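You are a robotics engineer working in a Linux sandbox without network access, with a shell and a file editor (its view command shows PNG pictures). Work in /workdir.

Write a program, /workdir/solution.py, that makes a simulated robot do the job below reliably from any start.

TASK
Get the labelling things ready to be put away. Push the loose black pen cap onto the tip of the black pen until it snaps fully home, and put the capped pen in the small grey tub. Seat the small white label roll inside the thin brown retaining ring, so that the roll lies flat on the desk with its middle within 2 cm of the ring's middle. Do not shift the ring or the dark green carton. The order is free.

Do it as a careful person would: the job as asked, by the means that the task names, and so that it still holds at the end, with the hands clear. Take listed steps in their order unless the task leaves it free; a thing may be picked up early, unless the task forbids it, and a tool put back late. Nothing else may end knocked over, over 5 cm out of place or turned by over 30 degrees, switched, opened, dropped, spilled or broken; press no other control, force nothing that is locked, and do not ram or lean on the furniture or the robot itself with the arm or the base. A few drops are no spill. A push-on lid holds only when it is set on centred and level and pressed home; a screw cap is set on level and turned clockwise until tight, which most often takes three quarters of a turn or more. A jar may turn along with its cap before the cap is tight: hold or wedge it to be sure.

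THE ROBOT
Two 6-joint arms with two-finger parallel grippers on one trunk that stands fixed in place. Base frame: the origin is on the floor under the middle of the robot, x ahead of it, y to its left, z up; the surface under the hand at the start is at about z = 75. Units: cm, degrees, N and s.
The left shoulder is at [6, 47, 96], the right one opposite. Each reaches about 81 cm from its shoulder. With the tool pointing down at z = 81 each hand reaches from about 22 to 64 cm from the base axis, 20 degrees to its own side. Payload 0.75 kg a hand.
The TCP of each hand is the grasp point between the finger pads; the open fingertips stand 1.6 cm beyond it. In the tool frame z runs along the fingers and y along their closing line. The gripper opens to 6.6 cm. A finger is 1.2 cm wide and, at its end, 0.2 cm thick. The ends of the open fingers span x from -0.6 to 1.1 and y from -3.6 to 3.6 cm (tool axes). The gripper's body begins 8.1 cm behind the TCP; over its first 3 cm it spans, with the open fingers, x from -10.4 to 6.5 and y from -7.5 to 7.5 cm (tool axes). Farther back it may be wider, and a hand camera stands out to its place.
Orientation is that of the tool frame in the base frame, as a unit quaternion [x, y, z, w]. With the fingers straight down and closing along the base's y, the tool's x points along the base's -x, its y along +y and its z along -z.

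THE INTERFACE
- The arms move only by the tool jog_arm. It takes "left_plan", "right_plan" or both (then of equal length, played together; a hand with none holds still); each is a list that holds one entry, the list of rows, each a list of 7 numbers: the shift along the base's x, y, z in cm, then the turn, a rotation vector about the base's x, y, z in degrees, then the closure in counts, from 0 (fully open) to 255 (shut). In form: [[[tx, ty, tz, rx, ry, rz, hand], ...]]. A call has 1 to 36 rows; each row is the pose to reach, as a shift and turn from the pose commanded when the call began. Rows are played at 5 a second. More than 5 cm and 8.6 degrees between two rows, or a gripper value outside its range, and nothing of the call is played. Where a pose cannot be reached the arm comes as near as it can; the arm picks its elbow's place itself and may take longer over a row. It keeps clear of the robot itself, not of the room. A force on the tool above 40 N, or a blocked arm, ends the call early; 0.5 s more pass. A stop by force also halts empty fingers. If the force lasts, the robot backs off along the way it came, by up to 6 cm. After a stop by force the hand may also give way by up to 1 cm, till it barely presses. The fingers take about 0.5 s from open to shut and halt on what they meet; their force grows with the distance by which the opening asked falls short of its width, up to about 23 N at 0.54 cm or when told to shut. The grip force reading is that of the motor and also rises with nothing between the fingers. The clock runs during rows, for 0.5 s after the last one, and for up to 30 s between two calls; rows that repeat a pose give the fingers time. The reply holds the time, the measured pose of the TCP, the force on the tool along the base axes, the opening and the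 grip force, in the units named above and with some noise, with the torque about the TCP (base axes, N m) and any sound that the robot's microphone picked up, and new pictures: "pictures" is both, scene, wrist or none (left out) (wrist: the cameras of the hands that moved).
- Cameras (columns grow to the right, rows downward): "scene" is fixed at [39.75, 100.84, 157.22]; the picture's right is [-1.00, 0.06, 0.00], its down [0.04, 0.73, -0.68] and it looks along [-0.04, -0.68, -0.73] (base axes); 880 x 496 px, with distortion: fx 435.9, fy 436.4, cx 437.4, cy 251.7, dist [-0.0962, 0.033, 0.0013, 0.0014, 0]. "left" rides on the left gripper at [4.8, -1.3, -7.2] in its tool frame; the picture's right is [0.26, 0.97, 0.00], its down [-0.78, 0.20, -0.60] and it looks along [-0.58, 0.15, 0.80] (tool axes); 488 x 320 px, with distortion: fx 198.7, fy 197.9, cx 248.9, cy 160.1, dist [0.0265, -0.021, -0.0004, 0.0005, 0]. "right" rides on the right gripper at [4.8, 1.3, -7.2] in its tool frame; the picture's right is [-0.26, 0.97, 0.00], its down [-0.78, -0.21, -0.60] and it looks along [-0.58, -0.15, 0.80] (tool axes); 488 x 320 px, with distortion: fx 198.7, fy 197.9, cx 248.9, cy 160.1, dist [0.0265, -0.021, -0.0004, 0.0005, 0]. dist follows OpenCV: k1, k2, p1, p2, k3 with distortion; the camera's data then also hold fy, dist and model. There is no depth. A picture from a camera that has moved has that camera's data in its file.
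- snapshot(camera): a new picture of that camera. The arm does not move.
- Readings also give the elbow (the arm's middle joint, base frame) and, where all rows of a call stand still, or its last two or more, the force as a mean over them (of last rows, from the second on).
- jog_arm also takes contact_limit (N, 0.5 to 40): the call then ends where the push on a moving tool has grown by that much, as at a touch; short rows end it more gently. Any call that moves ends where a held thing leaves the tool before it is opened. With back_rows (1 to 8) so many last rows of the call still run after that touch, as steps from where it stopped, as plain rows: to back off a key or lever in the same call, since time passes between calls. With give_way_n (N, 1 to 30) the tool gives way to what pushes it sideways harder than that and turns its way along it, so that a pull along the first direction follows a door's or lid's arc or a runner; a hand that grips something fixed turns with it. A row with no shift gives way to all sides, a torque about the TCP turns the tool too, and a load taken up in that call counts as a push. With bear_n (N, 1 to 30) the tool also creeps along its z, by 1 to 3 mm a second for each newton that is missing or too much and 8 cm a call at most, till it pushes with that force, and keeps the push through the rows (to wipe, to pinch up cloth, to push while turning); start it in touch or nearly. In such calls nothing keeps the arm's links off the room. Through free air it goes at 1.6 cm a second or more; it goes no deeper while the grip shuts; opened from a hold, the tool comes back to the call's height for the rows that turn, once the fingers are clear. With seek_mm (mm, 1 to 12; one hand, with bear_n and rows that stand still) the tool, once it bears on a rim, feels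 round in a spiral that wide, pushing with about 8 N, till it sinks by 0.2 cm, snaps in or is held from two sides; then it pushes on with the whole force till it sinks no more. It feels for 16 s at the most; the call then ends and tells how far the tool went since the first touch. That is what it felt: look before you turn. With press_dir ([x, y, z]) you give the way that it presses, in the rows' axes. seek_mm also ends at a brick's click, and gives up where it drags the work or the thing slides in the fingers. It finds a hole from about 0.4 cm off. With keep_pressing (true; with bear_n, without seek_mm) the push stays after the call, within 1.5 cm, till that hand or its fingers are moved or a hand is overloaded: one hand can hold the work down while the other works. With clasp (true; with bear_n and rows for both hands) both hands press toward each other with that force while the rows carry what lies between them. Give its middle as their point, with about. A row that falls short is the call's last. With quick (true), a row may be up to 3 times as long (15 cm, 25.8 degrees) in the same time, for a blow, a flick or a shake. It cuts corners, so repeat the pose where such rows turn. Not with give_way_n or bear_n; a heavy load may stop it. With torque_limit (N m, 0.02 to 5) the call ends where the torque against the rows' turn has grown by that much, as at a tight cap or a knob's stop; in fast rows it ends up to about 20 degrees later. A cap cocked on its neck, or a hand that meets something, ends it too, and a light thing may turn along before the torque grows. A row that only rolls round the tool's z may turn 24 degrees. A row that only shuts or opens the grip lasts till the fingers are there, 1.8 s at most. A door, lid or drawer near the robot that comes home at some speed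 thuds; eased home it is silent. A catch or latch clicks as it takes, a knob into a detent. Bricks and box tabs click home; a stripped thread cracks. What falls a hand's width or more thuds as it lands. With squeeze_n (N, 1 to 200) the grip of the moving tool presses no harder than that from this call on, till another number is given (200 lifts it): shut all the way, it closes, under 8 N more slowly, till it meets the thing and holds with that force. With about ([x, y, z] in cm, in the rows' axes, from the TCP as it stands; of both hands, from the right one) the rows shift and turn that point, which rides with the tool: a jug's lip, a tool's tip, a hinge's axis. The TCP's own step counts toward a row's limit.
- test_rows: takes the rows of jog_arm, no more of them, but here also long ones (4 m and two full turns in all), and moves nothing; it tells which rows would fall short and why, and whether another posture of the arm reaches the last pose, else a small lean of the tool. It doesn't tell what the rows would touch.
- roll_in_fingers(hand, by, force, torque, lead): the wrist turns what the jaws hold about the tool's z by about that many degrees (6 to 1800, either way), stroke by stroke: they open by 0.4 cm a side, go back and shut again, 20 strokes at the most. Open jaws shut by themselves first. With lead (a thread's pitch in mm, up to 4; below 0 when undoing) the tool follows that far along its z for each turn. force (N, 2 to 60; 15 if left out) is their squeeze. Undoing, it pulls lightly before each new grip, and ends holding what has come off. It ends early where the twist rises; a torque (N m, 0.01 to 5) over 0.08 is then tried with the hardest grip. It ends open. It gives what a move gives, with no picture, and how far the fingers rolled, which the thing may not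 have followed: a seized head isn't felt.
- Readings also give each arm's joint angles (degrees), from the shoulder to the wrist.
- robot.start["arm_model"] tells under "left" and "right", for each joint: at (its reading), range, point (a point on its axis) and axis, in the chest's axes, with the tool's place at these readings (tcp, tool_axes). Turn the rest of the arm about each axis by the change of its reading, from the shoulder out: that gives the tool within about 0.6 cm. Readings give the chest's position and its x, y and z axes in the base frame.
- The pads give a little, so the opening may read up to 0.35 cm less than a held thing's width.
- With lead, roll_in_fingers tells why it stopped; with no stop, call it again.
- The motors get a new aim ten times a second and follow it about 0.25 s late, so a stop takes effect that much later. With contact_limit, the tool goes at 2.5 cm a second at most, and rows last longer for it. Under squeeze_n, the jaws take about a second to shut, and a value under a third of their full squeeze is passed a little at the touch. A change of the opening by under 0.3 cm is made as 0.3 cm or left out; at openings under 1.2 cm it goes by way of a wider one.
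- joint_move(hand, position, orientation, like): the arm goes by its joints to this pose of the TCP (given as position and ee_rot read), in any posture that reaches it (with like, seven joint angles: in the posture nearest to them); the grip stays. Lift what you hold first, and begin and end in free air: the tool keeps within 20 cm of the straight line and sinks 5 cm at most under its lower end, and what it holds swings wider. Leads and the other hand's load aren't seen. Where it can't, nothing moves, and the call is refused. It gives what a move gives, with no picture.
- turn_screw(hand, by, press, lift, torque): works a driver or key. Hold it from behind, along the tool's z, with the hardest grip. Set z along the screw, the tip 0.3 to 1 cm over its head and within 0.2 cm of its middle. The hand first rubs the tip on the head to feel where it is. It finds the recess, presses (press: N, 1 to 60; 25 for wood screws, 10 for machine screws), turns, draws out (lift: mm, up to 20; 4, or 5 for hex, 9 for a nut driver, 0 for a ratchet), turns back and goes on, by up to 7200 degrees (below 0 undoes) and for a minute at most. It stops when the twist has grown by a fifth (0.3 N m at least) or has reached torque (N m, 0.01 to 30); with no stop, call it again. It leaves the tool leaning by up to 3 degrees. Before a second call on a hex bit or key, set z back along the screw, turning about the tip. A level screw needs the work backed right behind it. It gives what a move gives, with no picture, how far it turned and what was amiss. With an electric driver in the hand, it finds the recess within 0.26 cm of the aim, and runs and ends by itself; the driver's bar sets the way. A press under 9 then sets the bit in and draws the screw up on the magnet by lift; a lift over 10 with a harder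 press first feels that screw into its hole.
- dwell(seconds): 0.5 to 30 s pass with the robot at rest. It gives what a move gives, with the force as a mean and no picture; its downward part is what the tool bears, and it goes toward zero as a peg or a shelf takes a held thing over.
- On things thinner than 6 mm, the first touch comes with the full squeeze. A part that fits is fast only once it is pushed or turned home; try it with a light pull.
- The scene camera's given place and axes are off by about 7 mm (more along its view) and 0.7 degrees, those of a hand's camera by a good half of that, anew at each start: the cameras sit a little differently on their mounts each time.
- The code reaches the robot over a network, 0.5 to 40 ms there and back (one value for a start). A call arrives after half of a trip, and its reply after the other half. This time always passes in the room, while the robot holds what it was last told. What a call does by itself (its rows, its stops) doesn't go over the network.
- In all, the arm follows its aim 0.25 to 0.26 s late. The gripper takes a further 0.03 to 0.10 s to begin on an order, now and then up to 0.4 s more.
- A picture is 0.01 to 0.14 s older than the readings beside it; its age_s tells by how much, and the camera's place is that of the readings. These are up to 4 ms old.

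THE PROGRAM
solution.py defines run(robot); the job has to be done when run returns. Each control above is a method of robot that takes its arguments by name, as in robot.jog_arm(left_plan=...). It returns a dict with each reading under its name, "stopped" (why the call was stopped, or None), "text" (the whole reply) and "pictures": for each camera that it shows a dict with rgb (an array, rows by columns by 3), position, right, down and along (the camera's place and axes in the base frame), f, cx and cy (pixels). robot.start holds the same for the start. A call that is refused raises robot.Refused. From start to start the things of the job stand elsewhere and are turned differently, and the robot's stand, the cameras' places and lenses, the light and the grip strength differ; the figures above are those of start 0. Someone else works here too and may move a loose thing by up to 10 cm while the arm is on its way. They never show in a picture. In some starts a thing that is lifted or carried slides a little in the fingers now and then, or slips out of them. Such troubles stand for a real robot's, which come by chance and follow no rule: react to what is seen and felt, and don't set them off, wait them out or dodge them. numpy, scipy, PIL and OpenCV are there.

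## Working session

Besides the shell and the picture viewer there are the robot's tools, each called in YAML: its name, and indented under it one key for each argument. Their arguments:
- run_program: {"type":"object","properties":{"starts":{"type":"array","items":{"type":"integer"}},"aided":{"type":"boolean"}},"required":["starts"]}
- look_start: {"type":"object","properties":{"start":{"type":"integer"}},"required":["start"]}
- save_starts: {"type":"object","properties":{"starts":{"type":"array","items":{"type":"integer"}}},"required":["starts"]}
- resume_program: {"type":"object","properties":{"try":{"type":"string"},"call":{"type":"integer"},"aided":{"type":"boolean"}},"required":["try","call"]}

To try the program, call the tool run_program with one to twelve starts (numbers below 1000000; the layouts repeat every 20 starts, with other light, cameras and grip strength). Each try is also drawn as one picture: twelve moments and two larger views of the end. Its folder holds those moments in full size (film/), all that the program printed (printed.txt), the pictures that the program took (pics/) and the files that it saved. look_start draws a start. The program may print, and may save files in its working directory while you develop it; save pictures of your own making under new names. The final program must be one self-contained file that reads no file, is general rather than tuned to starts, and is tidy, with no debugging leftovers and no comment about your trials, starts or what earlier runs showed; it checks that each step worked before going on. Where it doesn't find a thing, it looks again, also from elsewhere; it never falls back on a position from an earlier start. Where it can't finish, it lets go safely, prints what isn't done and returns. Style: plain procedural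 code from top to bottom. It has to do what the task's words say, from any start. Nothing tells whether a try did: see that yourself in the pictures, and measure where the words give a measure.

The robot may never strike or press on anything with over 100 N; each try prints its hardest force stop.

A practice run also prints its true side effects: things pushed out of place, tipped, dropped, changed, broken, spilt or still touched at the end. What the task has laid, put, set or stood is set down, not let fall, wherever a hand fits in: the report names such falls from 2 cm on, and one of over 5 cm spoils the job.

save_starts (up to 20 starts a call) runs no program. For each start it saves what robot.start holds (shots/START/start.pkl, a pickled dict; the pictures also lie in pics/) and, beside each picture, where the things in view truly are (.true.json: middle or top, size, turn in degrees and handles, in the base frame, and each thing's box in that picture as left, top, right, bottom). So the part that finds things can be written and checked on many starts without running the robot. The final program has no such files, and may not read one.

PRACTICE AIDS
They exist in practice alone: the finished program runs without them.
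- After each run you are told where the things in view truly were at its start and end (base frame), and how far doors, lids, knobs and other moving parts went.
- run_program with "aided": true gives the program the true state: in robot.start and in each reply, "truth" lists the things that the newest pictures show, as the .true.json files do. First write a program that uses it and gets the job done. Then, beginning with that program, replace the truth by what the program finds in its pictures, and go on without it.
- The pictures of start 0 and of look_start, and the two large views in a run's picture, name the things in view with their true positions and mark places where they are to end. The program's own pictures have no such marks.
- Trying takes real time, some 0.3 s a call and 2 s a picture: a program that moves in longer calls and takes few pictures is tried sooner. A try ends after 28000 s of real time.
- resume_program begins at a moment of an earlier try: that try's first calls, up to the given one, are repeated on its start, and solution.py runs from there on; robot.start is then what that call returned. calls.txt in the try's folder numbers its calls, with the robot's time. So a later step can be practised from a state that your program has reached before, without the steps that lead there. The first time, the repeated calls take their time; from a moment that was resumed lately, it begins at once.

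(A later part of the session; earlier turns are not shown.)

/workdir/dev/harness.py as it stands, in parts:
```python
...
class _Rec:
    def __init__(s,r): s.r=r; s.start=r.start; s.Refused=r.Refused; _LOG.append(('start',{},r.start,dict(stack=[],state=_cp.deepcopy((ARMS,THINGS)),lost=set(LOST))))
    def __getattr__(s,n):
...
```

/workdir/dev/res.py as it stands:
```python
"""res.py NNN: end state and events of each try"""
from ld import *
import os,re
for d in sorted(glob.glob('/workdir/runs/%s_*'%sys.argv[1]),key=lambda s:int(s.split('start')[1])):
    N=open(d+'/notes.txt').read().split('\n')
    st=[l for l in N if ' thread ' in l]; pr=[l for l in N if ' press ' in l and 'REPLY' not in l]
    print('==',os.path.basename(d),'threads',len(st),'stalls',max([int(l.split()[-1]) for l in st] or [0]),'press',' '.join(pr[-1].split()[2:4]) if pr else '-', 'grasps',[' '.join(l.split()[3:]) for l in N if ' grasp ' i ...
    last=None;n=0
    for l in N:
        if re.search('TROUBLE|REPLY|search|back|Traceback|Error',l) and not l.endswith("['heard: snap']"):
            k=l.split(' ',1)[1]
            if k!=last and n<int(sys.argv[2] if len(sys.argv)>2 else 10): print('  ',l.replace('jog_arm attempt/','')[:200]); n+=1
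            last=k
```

```bash
cd /workdir/dev && python3 res.py 022
```

```text
== 022_start6 threads 10 stalls 0 press 7.5 5.08 grasps ['45 0 True 0.32', '45 0 True 0.4'] 0 done
   40 search pen [49.74, 1.62, 85.6] -0.01
== 022_start7 threads 20 stalls 7 press 6.0 5.06 grasps ['45 0 True 0.4', '45 0 True 0.4', '45 0 True 0.32', '45 0 True 0.4'] 3 done
   119 TROUBLE cap_pen the cap does not snap on
   136 search pen [44.66, 1.86, 85.67] 0.01
== 022_start9 threads 10 stalls 0 press 7.5 5.06 grasps ['45 0 True 0.32', '45 0 True 0.4', '45 0 True 0.4', '45 0 True 0.16'] 0 done
   38 search pen [47.9, 0.04, 85.8] -1.51
   120 TROUBLE cap_pen the cap does not snap on
   243 REPLY seat_roll/<genexpr>/take/rise/glide/follow/play stopped in row 5 (right hand): the held thing left the tool; the commanded pose is now the measured one []
   243 TROUBLE seat_roll the roll slipped out of the fingers
== 022_start10 threads 9 stalls 0 press 4.5 5.31 grasps ['45 -10 True 0.16', '45 0 True 0.4'] 0 done
== 022_start11 threads 13 stalls 1 press 4.5 5.09 grasps ['45 0 True 0.4', '45 0 True 0.4'] 0 done
== 022_start12 threads 10 stalls 0 press 6.0 5.12 grasps ['45 -5 True 0.32', '45 0 True 0.4'] 3 done
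```

```bash
cd /workdir && ls -la runs/022_*/log.pkl; dmesg 2>/dev/null | tail -3; rm -f runs/022_*/log.pkl.tmp; sed -i 's/state=_cp.deepcopy((ARMS,THINGS))/state=_snap()/g' dev/harness.py && sed -i 's/^_LOG=\[\]/_LOG=[]\ndef _snap(): return _cp.deepcopy(({h:{k:v for k,v in a.items() if k!="view"} for h,a in ARMS.items()},THINGS))/' dev/harness.py; grep -E "gauge|gap|down|seen" runs/022_start7/notes.txt | head -24 | cut -c1-110; echo;  grep -E "gauge|gap|down|seen|roll" runs/022_start9/notes.txt | cut -c1-110; df -h /workdir | tail -1; du -sh runs
```

```text
-rw-r--r-- 1 agent agent  783739517 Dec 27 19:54 runs/022_start12/log.pkl
-rw-r--r-- 1 agent agent 1762485515 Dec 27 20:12 runs/022_start7/log.pkl
34 seen pen [51.69, 4.47, 85.69] -0.14
40 down [0.11, -0.06, 0.01]
42 gap pen 0.85
52 seen cap [47.55, -3.48, 85.66] 90.72
57 down [-0.08, 0.06, 0.1]
58 down [-0.03, -0.08, -0.05]
60 gap cap 1.12
66 gauge pen 0.21 51 0.21 41 moved [-1.05, -0.04, -0.37] [0.42, -1.18]
71 gauge pen 0.2 51 0.25 73 moved [-0.58, 0.01, 0.04] [0.73, 0.37]
71 gauge cap 0.75 27 0.91 24 moved [-0.15, -0.08, 0.26] [0.2, -0.0]
80 gauge pen 0.39 51 0.27 71 moved [-0.49, 0.01, 0.02] [1.63, 0.44]
80 gauge cap 0.75 27 0.92 24 moved [-0.04, 0.0, 0.03] [0.02, -0.0]
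98 down [-0.11, -0.02, 0.06]
115 down [0.16, -0.08, 0.11]
116 down [0.15, 0.05, 0.07]
143 seen pen [44.69, 1.94, 85.7] -0.17
148 down [0.01, -0.15, 0.0]
150 gap pen 0.85
161 seen cap [47.96, -1.79, 85.59] -0.02
168 down [0.05, 0.02, 0.17]
169 down [-0.07, 0.06, 0.03]
171 gap cap 1.12
181 gauge pen 0.7 50 0.74 56 moved [0.49, 0.0, 0.22] [-1.47, 0.41]
185 gauge pen 0.66 50 0.75 87 moved [-0.01, 0.01, 0.02] [0.33, 0.2]

25 roll [49.58, -20.39, 78.72] -0.0
45 seen pen [47.89, -0.25, 85.88] -2.86
53 down [-0.06, -0.06, -0.02]
55 gap pen 0.84
65 seen cap [47.63, -3.66, 85.7] 90.26
71 down [-0.04, -0.13, -0.0]
73 gap cap 1.05
81 gauge pen 0.62 51 0.79 55 moved [-0.11, -0.01, -0.11] [-1.02, 0.55]
86 gauge pen 0.7 51 0.82 75 moved [0.06, -0.0, -0.04] [0.38, 0.26]
86 gauge cap 0.59 32 0.13 24 moved [-0.01, 0.01, 0.45] [0.14, -0.0]
91 gauge pen 0.7 51 0.79 86 moved [0.01, 0.0, 0.01] [-0.04, 0.06]
91 gauge cap 0.62 32 0.24 24 moved [0.03, 0.0, 0.31] [0.04, -0.0]
102 down [0.05, 0.03, 0.04]
116 down [0.0, -0.02, 0.12]
117 down [-0.02, -0.01, -0.08]
130 seen pen [47.95, 2.15, 85.85] 0.83
136 down [-0.04, 0.11, 0.02]
138 gap pen 0.84
149 seen cap [47.91, -2.22, 85.77] -0.19
154 down [-0.04, -0.03, -0.05]
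156 gap cap 0.88
166 gauge pen 0.73 51 0.77 55 moved [-0.04, -0.03, -0.33] [-0.58, 1.4]
170 gauge pen 0.73 51 0.81 70 moved [-0.02, -0.01, -0.07] [-0.02, 0.96]
170 gauge cap 0.54 29 0.9 24 moved [-0.15, -0.01, 0.47] [0.21, -0.01]
179 gauge pen 0.72 50 0.8 85 moved [0.0, -0.0, 0.01] [0.36, -0.07]
179 gauge cap 0.57 32 0.88 24 moved [0.02, 0.01, 0.0] [-0.3, 0.02]
212 seen tub [35.89, 14.55, 80.84] 7.46
229 seen roll [49.56, -20.43, 78.53] 0.01
240 down [0.06, -0.01, -0.09]
241 shows roll True
242 gap roll 2.9
243 REPLY jog_arm attempt/seat_roll/<genexpr>/take/rise/glide/follow/play stopped in row 5 (right hand): the h
243 TROUBLE seat_roll the roll slipped out of the fingers
/dev/vda        252G  5.2G   76G   7% /
3.8G	runs
```

```bash
cd /workdir; rm -f runs/022_start7/log.pkl runs/022_start12/log.pkl; ls; wc -l src/*.py; du -sh runs; df -h . | tail -1; cat dev/build.py
```

```text
dev
pics
runs
shots
solution.py
src
start0
v
  303 src/a_motion.py
  248 src/b_camera.py
  208 src/c_shapes.py
  132 src/d_find.py
  175 src/e_plan.py
  108 src/f_look.py
  183 src/g_grasp.py
  143 src/h_join.py
  145 src/i_jobs.py
 1645 total
1.4G	runs
/dev/vda        252G  2.9G   79G   4% /
"""build.py [extra.py] [run call]: dev build into solution.py"""
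import sys,glob,pickle,base64
s=''.join(open(f).read() for f in sorted(glob.glob('/workdir/src/*.py')))
a=sys.argv[1:]
if a and a[0].endswith('.py'): s+='\n'+open(a.pop(0)).read()
if a:
    L=pickle.load(open(a[0]+'/log.pkl','rb')); e=L[int(a[1])]; print(e[0],e[3]['stack'])
    s+="\n_STATE=%r\n"%base64.b64encode(pickle.dumps(e[3]['state'])).decode()
s+=open('/workdir/dev/harness.py').read()
open('/workdir/solution.py','w').write(s); compile(s,'s','exec')
```

```bash
cd /workdir; cat src/a_motion.py src/b_camera.py
```

```text
"""Cap the pen, lay it in the tub, and seat the label roll in its ring.

Units are cm and degrees. Poses are true poses in the base frame: the joint
offsets and the hand cameras' mounts are calibrated from pictures first.
"""
import itertools

import cv2
import numpy as np
from scipy.ndimage import map_coordinates
from scipy.optimize import least_squares
from scipy.spatial.transform import Rotation

HANDS = ("left", "right")
SIDE = {"left": 1, "right": -1}
UP = np.array([0.0, 0.0, 1.0])
JOINTS = [0, 1, 3, 4, 5, 6]
FULL_GAP = 6.6
WRIST_LENGTH = 20.0
# From shoulder to wrist: the most, and what an arm does with ease.
REACH, EASY_REACH = 59.5, 57.3

# A joint rests SAG * load from its aim, give or take its friction band.
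SAG = np.array([0.0, 1.5, 0.95, 4.6, 2.0, 0.0])
BAND = np.array([0.13, 0.5, 0.36, 0.15, 0.22, 0.15])
BAND_BY_LOAD = np.array([0.0, 0.68, 0.0, 0.0, 0.0, 0.0])
# N cm of torque for each degree that a joint is held from its aim.
STIFFNESS = np.array([280.0, 280.0, 280.0, 120.0, 150.0, 150.0])

ARMS = {}
HEARD = []


class Trouble(Exception):
    """A step that could not be done."""


# ---------------------------------------------------------------- kinematics

def turn(vector):
    return cv2.Rodrigues(np.radians(np.asarray(vector, float)))[0]


def turn_of(matrix):
    return Rotation.from_matrix(matrix).as_rotvec(degrees=True)


def unit(vector):
    vector = np.asarray(vector, float)
    return vector / np.maximum(np.linalg.norm(vector, axis=-1, keepdims=True), 1e-12)


def flat(heading):
    return np.array([np.cos(np.radians(heading)), np.sin(np.radians(heading)), 0.0])


def heading_of(vector):
    return np.degrees(np.arctan2(vector[1], vector[0]))


def lean(heading, tilt=0.0, roll=0.0, over=False):
    """Tool axes: the fingers lean by tilt towards the heading and roll about it.

    The hand camera rides under the fingers, or above them with over.
    """
    down = np.diag([1.0, -1.0, -1.0] if over else [-1.0, 1.0, -1.0])
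    return turn([0, 0, heading]) @ turn([roll, 0, 0]) @ turn([0, -tilt, 0]) @ down


def chain(hand, joints):
    """The tool's place and axes, and each joint's axis and a point on it."""
    arm = ARMS[hand]
    rot, shift, axes, points = np.eye(3), np.zeros(3), [], []
    for axis, point, angle in zip(arm["axes"], arm["points"], joints - arm["at"]):
        axes.append(rot @ axis)
        points.append(rot @ point + shift)
        step = turn(axis * angle)
        shift = shift + rot @ (point - step @ point)
        rot = rot @ step
    return rot @ arm["tcp"] + shift, rot @ arm["tool"], np.array(axes), np.array(points)


def solve(hand, place, axes, joints):
    """The joint angles for a pose, found from a guess nearby."""
    joints = np.array(joints, float)
    for _ in range(60):
        now, now_axes, hinges, points = chain(hand, joints)
        error = np.r_[place - now, np.radians(turn_of(axes @ now_axes.T)) * WRIST_LENGTH]
        if np.abs(error).max() < 1e-3:
            break
        jac = np.c_[np.cross(hinges, now - points), hinges * WRIST_LENGTH].T
        step = np.degrees(np.linalg.solve(jac.T @ jac + 0.05 * np.eye(6), jac.T @ error))
        joints += step * min(1.0, 10.0 / max(np.abs(step).max(), 1e-9))
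    return joints


def stretch(hand, place, axes):
    """The distance from shoulder to wrist at a pose."""
    return np.linalg.norm(place - WRIST_LENGTH * axes[:, 2] - ARMS[hand]["points"][1])


def posture(hand, place, axes, margin=10.0):
    """Joint angles for a pose, with elbow and wrist bent their usual way and some play left, or None."""
    if stretch(hand, place, axes) > REACH:
        return None
    arm = ARMS[hand]
    joints = np.array([0.0, 25.0, 75.0, 0.0, 0.0, 0.0])
    wrist = place - WRIST_LENGTH * axes[:, 2]
    joints[0] = -SIDE[hand] * heading_of(wrist - arm["points"][1])
    straight = chain(hand, joints)
    for _ in range(8):
        _, _, hinges, points = straight
        jac = np.cross(hinges[:3], points[4] - points[:3]).T
        joints[:3] += np.clip(np.degrees(np.linalg.lstsq(jac, wrist - points[4], rcond=None)[0]), -20, 20)
        straight = chain(hand, joints)
    _, tool, hinges, _ = straight
    swing = np.cross(tool[:, 2], axes[:, 2])
    joints[3] = np.degrees(np.arctan2(np.cross(hinges[4], swing) @ hinges[3], hinges[4] @ swing))
    joints[4] = np.degrees(np.arccos(np.clip(tool[:, 2] @ axes[:, 2], -1, 1)))
    _, tool, hinges, _ = chain(hand, joints)
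    joints[5] = turn_of(axes @ tool.T) @ hinges[5]
    joints = solve(hand, place, axes, joints)
    low, high = arm["range"].T
    read = joints - arm["offset"]
    if np.any(read < low + margin) or np.any(read > high - margin) or read[4] < 5 + margin:
        return None
    return joints


def pose(hand):
    """Where the tool truly is."""
    return chain(hand, ARMS[hand]["read"] + ARMS[hand]["offset"])[:2]


def load(hand, joints):
    """The weight that each joint bears, in a measure of its own."""
    tcp, _, axes, points = chain(hand, joints)
    masses = (points[[1, 2, 4]] + [points[2], points[4], tcp]) / 2
    return np.array([np.cross(masses[first:] - point, -UP).sum(0) @ axis
                     for first, axis, point in zip([0, 0, 1, 2, 2, 2], axes, points)]) / 100


# -------------------------------------------------------------------- motion

def set_up(robot):
    chest = np.array(robot.start["chest position"], float)
    for hand in HANDS:
        model = robot.start["arm_model"][hand]
        left, _, right = np.linalg.svd(np.array(model["tool_axes"]).T)
        ARMS[hand] = dict(
            at=np.array(model["at"])[JOINTS], range=np.array(model["range"])[JOINTS],
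            axes=unit(np.array(model["axis"])[JOINTS]), points=np.array(model["point"])[JOINTS] + chest,
            tcp=model["tcp"] + chest, tool=left @ right, offset=np.zeros(6), mount=np.zeros(6),
            grip=0, held=None)
    take_readings(robot.start)
    for hand in HANDS:
        forget_aim(hand)


def take_readings(reply):
    for hand in HANDS:
        axes = Rotation.from_quat(reply[hand + "_ee_rot"]).as_matrix()
        guess = np.array(reply[hand + "_joint angles"])[JOINTS]
        ARMS[hand]["read"] = solve(hand, np.array(reply[hand + "_position"]), axes, guess)
        ARMS[hand]["gap"] = reply[hand + "_finger_gap"]
    return reply


def forget_aim(hand):
    """Guess the commanded pose anew, as after a call that was cut short."""
    arm = ARMS[hand]
    arm["aim"] = arm["read"] - SAG * load(hand, arm["read"])
    arm["way"], arm["bias"], arm["push"] = np.zeros(6), np.zeros(6), np.zeros(3)


def lag(hand, joints):
    """How far the joints will rest from their aims, given the way they come and the hand's push."""
    arm, weight = ARMS[hand], load(hand, joints)
    tcp, _, axes, points = chain(hand, joints)
    give = np.cross(axes, tcp - points) @ arm["push"] / STIFFNESS
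    return arm["bias"] + SAG * weight - give - arm["way"] * (BAND + BAND_BY_LOAD * np.abs(weight))


def play(robot, aims):
    """Lead hands through lists of joint aims. A stop, or a thing that slips out, raises Trouble."""
    plans = {}
    for hand, rows in aims.items():
        place, axes = chain(hand, ARMS[hand]["aim"])[:2]
        plans[hand + "_plan"] = [[[*map(float, p - place), *map(float, turn_of(a @ axes.T)), ARMS[hand]["grip"]]
                                  for p, a in (chain(hand, aim)[:2] for aim in rows)]]
    reply = take_readings(robot.jog_arm(**plans))
    HEARD.extend(line for line in reply["text"].splitlines() if line.startswith("heard"))
    for hand, rows in aims.items():
        ARMS[hand]["aim"] = rows[-1]
        if reply["stopped"]:
            forget_aim(hand)
    for hand in HANDS:
        if ARMS[hand]["held"] and ARMS[hand]["gap"] < 0.4:
            raise Trouble(f"the {lose(hand)} slipped out of the fingers")
    if reply["stopped"]:
        raise Trouble(reply["stopped"])


def row_size(hand, first, second):
    """A step between two aims, as a share of the largest that a row may make."""
    (p, a), (q, b) = chain(hand, first)[:2], chain(hand, second)[:2]
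    return max(np.linalg.norm(q - p) / 4.8, np.linalg.norm(turn_of(b @ a.T)) / 8.2)


def follow(robot, paths):
    """Lead the joints along paths of readings, with aims that make up for friction."""
    aims = {hand: [ARMS[hand]["aim"]] for hand in paths}
    last = {hand: ARMS[hand]["read"] for hand in paths}
    for step in zip(*paths.values()):
        wanted = {}
        for hand, joints in zip(paths, step):
            moves = np.abs(joints - last[hand]) > 0.06
            ARMS[hand]["way"] = np.where(moves, np.sign(joints - last[hand]), ARMS[hand]["way"])
            last[hand] = np.where(moves, joints, last[hand])
            wanted[hand] = joints - lag(hand, joints)
        parts = int(np.ceil(max(row_size(hand, aims[hand][-1], wanted[hand]) for hand in paths) + 1e-6))
        for hand in paths:
            aims[hand] += list(np.linspace(aims[hand][-1], wanted[hand], parts + 1)[1:])
    for first in range(1, len(next(iter(aims.values()))), 36):
        play(robot, {hand: rows[first:first + 36] for hand, rows in aims.items()})
    for hand, path in paths.items():
        ARMS[hand]["bias"] += np.clip(ARMS[hand]["read"] - path[-1], -0.6, 0.6) * 0.7


def eased(count):
    share = np.arange(1, count + 1) / count
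    return 0.25 * share + 0.75 * (1 - np.cos(np.pi * share)) / 2


def swing(robot, goals):
    """Go through free air by the joints to poses, given by hand."""
    ends = {}
    for hand, (place, axes) in goals.items():
        joints = posture(hand, place, axes, 2)
        if joints is None:
            raise Trouble(f"the {hand} hand cannot reach {np.round(place)}")
        ends[hand] = joints - ARMS[hand]["offset"]
    count = 2 + int(max(np.abs((ends[h] - ARMS[h]["read"]) / [2.5, 2.5, 4, 6, 5, 6]).max() for h in ends))
    follow(robot, {hand: [ARMS[hand]["read"] + (end - ARMS[hand]["read"]) * share for share in eased(count)]
                   for hand, end in ends.items()})


def glide(robot, goals, speed=8.0):
    """Go in straight lines to poses, given by hand."""
    moves = {}
    for hand, (place, axes) in goals.items():
        start, start_axes = pose(hand)
        moves[hand] = start, start_axes, place - start, turn_of(axes @ start_axes.T)
    count = 1 + int(max(max(np.linalg.norm(shift) * 5 / speed, np.linalg.norm(twist) * 1.8 / speed)
                        for _, _, shift, twist in moves.values()))
    paths = {}
    for hand, (start, start_axes, shift, twist) in moves.items():
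        joints, paths[hand] = ARMS[hand]["read"] + ARMS[hand]["offset"], []
        for share in eased(count):
            joints = solve(hand, start + shift * share, turn(twist * share) @ start_axes, joints)
            paths[hand].append(joints - ARMS[hand]["offset"])
    follow(robot, paths)


def nudge(robot, shifts, push=np.zeros(3)):
    """Shift tools a little by their first three joints; the hands may push against each other."""
    aims = {}
    for hand, shift in shifts.items():
        arm = ARMS[hand]
        tcp, _, axes, points = chain(hand, arm["read"] + arm["offset"])
        levers = np.radians(np.cross(axes, tcp - points))[:3]
        steps = np.linalg.solve(levers.T, shift)
        steps = np.r_[steps * (np.abs(steps) * np.linalg.norm(levers, axis=1) > 0.025), 0, 0, 0]
        before = lag(hand, arm["read"])
        arm["way"], arm["push"] = np.where(steps == 0, arm["way"], np.sign(steps)), SIDE[hand] * push
        aims[hand] = [arm["aim"] + steps + before - lag(hand, arm["read"])]
    play(robot, aims)


def settle(robot, goals, within=0.12, speed=8.0):
    """Glide to poses and correct till the tools are there."""
    for _ in range(3):
        glide(robot, goals, speed)
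        if all(np.linalg.norm(turn_of(pose(hand)[1] @ axes.T)) < 1 for hand, (_, axes) in goals.items()):
            break
    for _ in range(6):
        errors = {hand: place - pose(hand)[0] for hand, (place, _) in goals.items()}
        shifts = {hand: 0.8 * error / max(1, np.linalg.norm(error)) for hand, error in errors.items()
                  if np.linalg.norm(error) > within}
        if not shifts:
            break
        nudge(robot, shifts)


def relax(robot, hand):
    """Put a hand's aims in the middle of the joints' friction, where it does not creep."""
    ARMS[hand]["way"], ARMS[hand]["push"] = np.zeros(6), np.zeros(3)
    follow(robot, {hand: [ARMS[hand]["read"]]})


def set_gap(robot, hand, gap):
    ARMS[hand]["grip"] = int(round(255 * (1 - gap / FULL_GAP)))
    play(robot, {hand: [ARMS[hand]["aim"]] * 3})

# ------------------------------------------------------------------- cameras

# A finger's outline in the tool frame; y counts from half the gap outwards.
FINGER_EDGES = np.array([[[0.85, 0.11, 1.6], [1.49, 1.48, -1.6]],
                         [[-0.12, -0.04, 1.6], [0.85, -0.04, 1.6]],
                         [[-1.87, 0.43, -3.4], [-0.12, -0.04, 1.6]]])
FINGER_HULL = np.array([[0.85, -0.04, 1.6], [0.85, 0.11, 1.6], [-0.12, -0.04, 1.6], [-3.0, 0.7, -6.5],
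                        [1.5, 1.5, -1.6], [2.2, 0.3, -2.5], [2.4, 2.4, -3.0], [2.4, 2.6, -6.5], [2.4, 0.7, -6.5]])


def view_of(reply, hand):
    picture = reply["pictures"][hand]
    left, _, right = np.linalg.svd(np.array([picture[key] for key in ("right", "down", "along")]).T)
    place, axes = chain(hand, ARMS[hand]["read"])[:2]
    lens = np.array([[picture["f"], 0, picture["cx"]], [0, picture["fy"], picture["cy"]], [0, 0, 1]])
    view = dict(hand=hand, read=ARMS[hand]["read"], gap=ARMS[hand]["gap"], rgb=picture["rgb"],
                lens=lens, dist=np.array(picture["dist"], float),
                seat=axes.T @ (picture["position"] - place), seat_axes=axes.T @ left @ right)
    view["soft"] = cv2.GaussianBlur(picture["rgb"].astype(np.float32), (0, 0), 0.6)
    view["grey"], view["black"] = tones(place_camera(view))
    return view


def tones(view):
    """How colourless and how like black plastic each pixel is, from 0 to 1; the fingers tell the colour cast."""
    tone = np.log(cv2.GaussianBlur(view["soft"], (0, 0), 0.6) + 12)
    light = cv2.morphologyEx(view["soft"].mean(2), cv2.MORPH_OPEN, np.ones((5, 5), np.uint8))
    fingers = (view["free"] == 0) & (light <= np.median(light[view["free"] == 0]))
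    tone -= np.median(tone[fingers], axis=0)
    colour = (np.maximum(tone @ [-0.5, 1, -0.5] + 0.015, 0) / 0.1
              + np.maximum(np.abs(tone @ [1, 0, -1] + 0.08) - 0.12, 0) / 0.3)
    bright = np.maximum(light / np.percentile(light, 93) - 0.42, 0) / 0.45
    return np.clip([1.3 - colour, 1 - colour - bright], 0, 1).astype(np.float32)


def look(robot, hand):
    ARMS[hand]["view"] = view_of(robot.snapshot(camera=hand), hand)
    return ARMS[hand]["view"]


def place_camera(view):
    """Put a view's camera where the calibration has it."""
    arm = ARMS[view["hand"]]
    view["tcp"], view["tool"], view["hinges"], view["points"] = chain(view["hand"], view["read"] + arm["offset"])
    view["eye"] = view["tcp"] + view["tool"] @ (view["seat"] + arm["mount"][:3])
    view["axes"] = view["tool"] @ turn(arm["mount"][3:]) @ view["seat_axes"]
    view["free"] = free_area(view)
    return view


def project(view, points):
    """Pixels of points; those behind the camera fall far outside the picture."""
    local = (np.asarray(points, float) - view["eye"]) @ view["axes"]
    x, y = (np.clip(local[..., i] / np.maximum(local[..., 2], 1e-3), -50, 50) for i in (0, 1))
    k1, k2, p1, p2, k3 = view["dist"]
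    square = np.minimum(x * x + y * y, 2.6)
    gain = 1 + square * (k1 + square * (k2 + square * k3))
    x, y = (x * gain + 2 * p1 * x * y + p2 * (square + 2 * x * x),
            y * gain + 2 * p2 * x * y + p1 * (square + 2 * y * y))
    lens = view["lens"]
    return np.stack([x * lens[0, 0] + lens[0, 2], y * lens[1, 1] + lens[1, 2]], -1)


def rays(view, pixels):
    ideal = cv2.undistortPoints(np.asarray(pixels, float).reshape(-1, 1, 2), view["lens"], view["dist"])
    return unit(np.c_[ideal.reshape(-1, 2), np.ones(len(ideal))] @ view["axes"].T)


def finger_points(tcp, tool, gap, shape, side):
    return tcp + ((shape + [0, gap / 2, 0]) * [1, side, 1]) @ tool.T


def blot(view, mask, points, margin):
    """Clear a mask within the hull of some points."""
    pixels = project(view, points[(points - view["eye"]) @ view["axes"][:, 2] > 0.2])
    if len(pixels) > 2:
        hull = cv2.convexHull(np.round(pixels).astype(np.int32))
        cv2.fillConvexPoly(mask, hull, 0)
        cv2.polylines(mask, [hull], True, 0, 2 * margin + 1)


def free_area(view):
    """The part of the picture that the hand's own fingers leave free."""
    mask = np.zeros(view["rgb"].shape[:2], np.uint8)
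    mask[2:-2, 2:-2] = 1
    for side in (-1, 1):
        blot(view, mask, finger_points(view["tcp"], view["tool"], view["gap"], FINGER_HULL, side), 4)
    return mask


def sample(image, pixels):
    if image.ndim == 3:
        return np.stack([sample(image[..., i], pixels) for i in range(image.shape[2])], -1)
    return map_coordinates(image, [pixels[..., 1], pixels[..., 0]], order=1, mode="nearest")


def peak(scores, offsets):
    """For each row of scores the offset of the best, between samples, and that score."""
    rows, best = np.arange(len(scores)), np.clip(scores.argmax(1), 1, scores.shape[1] - 2)
    before, top, after = scores[rows, best - 1], scores[rows, best], scores[rows, best + 1]
    between = np.clip(0.5 * (before - after) / np.minimum(before - 2 * top + after, -1e-9), -1, 1)
    return offsets[best] + between * (offsets[1] - offsets[0]), top


def soften(errors, scale):
    """Residuals whose squares make a Cauchy loss."""
    return np.sign(errors) * scale * np.sqrt(np.log1p((errors / scale) ** 2))


# --------------------------------------------------------------- calibration

def mount_from_fingers(views):
    """A camera's mount error, and the weight of that finding, from the open fingers' outline."""
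    bright = np.percentile([view["soft"].mean(2) for view in views], 85, axis=0)
    view = dict(views[0])
    shares = np.linspace(0.1, 0.9, 12)[:, None]
    edge = np.vstack([a + (b - a) * shares for a, b in FINGER_EDGES])
    ahead = edge + 0.02 * np.repeat(FINGER_EDGES[:, 1] - FINGER_EDGES[:, 0], len(shares), 0)
    middle = np.c_[np.full(len(edge), 0.4), np.zeros(len(edge)), np.minimum(edge[:, 2], 1.0)]
    edge, ahead, middle = (np.vstack([finger_points(0, np.eye(3), view["gap"], shape, side) for side in (-1, 1)])
                           for shape in (edge, ahead, middle))

    def seen(mount, points):
        view["eye"], view["axes"] = view["seat"] + mount[:3], turn(mount[3:]) @ view["seat_axes"]
        return project(view, points)

    mount = np.zeros(6)
    for span in (24, 16, 8, 4, 2):
        pixels = seen(mount, edge)
        normals = unit(seen(mount, ahead) - pixels)[:, ::-1] * [1, -1]
        normals *= np.sign(((pixels - seen(mount, middle)) * normals).sum(1))[:, None]
        offsets = np.arange(-span - 1, span + 1.1, 0.5)
        profile = sample(bright, pixels[:, None] + normals[:, None] * offsets[:, None])
        offset, _ = peak(profile[:, 2:] - profile[:, :-2], offsets[1:-1])
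        found = pixels + normals * offset[:, None]
        fit = least_squares(lambda m: np.r_[soften(((seen(m, edge) - found) * normals).sum(1), span / 4) * 0.7,
                                            m / 0.3], mount)
        mount = fit.x
    return mount, fit.jac.T @ fit.jac


def spots_of(view):
    if "spots" not in view:
        grey = np.sqrt(cv2.GaussianBlur(view["rgb"].astype(np.float32).mean(2), (0, 0), 0.5))
        grey = np.clip(grey * 235 / np.percentile(grey, 98), 0, 255).astype(np.uint8)
        sift = cv2.SIFT_create(1200, contrastThreshold=0.015, enable_precise_upscale=True)
        keys, marks = sift.detectAndCompute(grey, cv2.erode(view["free"], np.ones((15, 15), np.uint8)))
        if marks is None:
            return np.zeros((0, 3)), np.zeros((0, 128), np.float32)
        local = rays(view, [key.pt for key in keys]) @ view["axes"]
        view["spots"] = local / local[:, 2:], np.sqrt(marks / marks.sum(1, keepdims=True))
    return view["spots"]


def on_desk(view, local):
    """Where lines of sight, given in the camera's axes, come down among the things on the desk."""
    sight = unit(local @ view["axes"].T)
    return view["eye"] + sight * ((77.0 - view["eye"][2]) / np.minimum(sight[:, 2:], -0.15))


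def tracks_in(views):
    """Spots that several views show, each as a list of (view, spot)."""
    parent = {}

    def root(item):
        while parent.setdefault(item, item) != item:
            item = parent[item]
        return item

    for i, j in itertools.combinations(range(len(views)), 2):
        (here, marks), (there, others) = spots_of(views[i]), spots_of(views[j])
        if min(len(here), len(there)) < 10:
            continue
        pairs = np.array([(best.queryIdx, best.trainIdx) for best, second in
                          cv2.BFMatcher().knnMatch(marks, others, k=2) if best.distance < 0.78 * second.distance])
        if len(pairs) < 10:
            continue
        apart = on_desk(views[i], here[pairs[:, 0]]) - on_desk(views[j], there[pairs[:, 1]])
        pairs = pairs[np.linalg.norm(apart, axis=1) < 16]
        if len(pairs) < 10:
            continue
        _, agree = cv2.findEssentialMat(here[pairs[:, 0], :2], there[pairs[:, 1], :2], np.eye(3),
                                        cv2.RANSAC, 0.999, 0.005)
        if agree is not None and agree.sum() >= 9:
            for a, b in pairs[agree.ravel() > 0]:
                parent[root((i, a))] = root((j, b))
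    tracks = {}
    for item in list(parent):
        tracks.setdefault(root(item), []).append(item)
    return [track for track in tracks.values() if len({view for view, _ in track}) == len(track)]


def calibrate(views):
    """Bundle adjustment for both arms' joint offsets and camera mounts.

    Tells how many spots each view has that agree with the result.
    """
    tracks = tracks_in(views)
    if len(tracks) < 20:
        return np.zeros(len(views))
    spots = np.array([np.median([on_desk(views[i], spots_of(views[i])[0][[k]])[0] for i, k in track], axis=0)
                      for track in tracks])
    guess = spots.copy()
    seen_in = np.array([i for track in tracks for i, _ in track])
    seen_spot = np.repeat(np.arange(len(tracks)), [len(track) for track in tracks])
    seen_at = np.array([spots_of(views[i])[0][k, :2] for track in tracks for i, k in track])
    column = np.array([12 * HANDS.index(view["hand"]) for view in views])[seen_in]
    focal = views[0]["lens"][0, 0]
    prior, centre = np.zeros((24, 24)), np.zeros(24)
    for first, hand in zip((0, 12), HANDS):
        prior[first:first + 6, first:first + 6] = np.diag(np.array([1.5, 1.0, 1.5, 3.0, 3.0, 3.0]) ** -2)
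        centre[first + 6:first + 12], prior[first + 6:first + 12, first + 6:first + 12] = ARMS[hand]["fingers"]
    for step in range(36):
        eye, axes, tool, hinges, points = (np.array([view[key] for view in views])[seen_in]
                                           for key in ("eye", "axes", "tool", "hinges", "points"))
        sight = spots[seen_spot] - eye
        local = np.einsum("nij,ni->nj", axes, sight)
        depth = np.maximum(local[:, 2:], 3.0)
        errors = (local[:, :2] / depth - seen_at) * focal
        scale = max(0.5, 20 * 0.8 ** step)
        weight = 1.5 / np.sqrt(1 + (errors ** 2).sum(1) / scale ** 2) / (2 * scale) ** 0.5
        by_spot = (axes[:, :, :2] - axes[:, :, 2:] * (local[:, :2] / depth)[:, None]) * (focal / depth[:, None])
        by_spot = by_spot.transpose(0, 2, 1) * weight[:, None, None]
        tool_axes = tool.transpose(0, 2, 1)
        motions = np.concatenate([np.radians(np.cross(hinges, spots[seen_spot][:, None] - points)), tool_axes,
                                  np.radians(np.cross(tool_axes, sight[:, None]))], 1)
        by_arm = np.zeros((len(errors), 2, 24))
        for first in (0, 12):
            by_arm[column == first, :, first:first + 12] = -(by_spot @ motions.transpose(0, 2, 1))[column == first]
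        weighted = errors * weight[:, None]
        own = np.tile(np.eye(3) * 0.002, (len(spots), 1, 1))
        shared, pull = np.zeros((len(spots), 3, 24)), 0.002 * (spots - guess)
        np.add.at(own, seen_spot, by_spot.transpose(0, 2, 1) @ by_spot)
        np.add.at(shared, seen_spot, by_spot.transpose(0, 2, 1) @ by_arm)
        np.add.at(pull, seen_spot, np.einsum("nki,nk->ni", by_spot, weighted))
        own = np.linalg.inv(own)
        state = np.concatenate([np.r_[ARMS[hand]["offset"], ARMS[hand]["mount"]] for hand in HANDS])
        rows, reduced = by_arm.reshape(-1, 24), (own @ shared).reshape(-1, 24)
        change = -np.linalg.solve(rows.T @ rows + prior - shared.reshape(-1, 24).T @ reduced,
                                  rows.T @ weighted.ravel() + prior @ (state - centre) - reduced.T @ pull.ravel())
        spots -= np.einsum("nij,nj->ni", own, pull + shared @ change)
        for hand, values in zip(HANDS, (state + change).reshape(2, 12)):
            ARMS[hand]["offset"], ARMS[hand]["mount"] = values[:6], values[6:]
        for view in views:
            place_camera(view)
    return np.bincount(seen_in[np.linalg.norm(errors, axis=1) < 0.8], minlength=len(views))
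```

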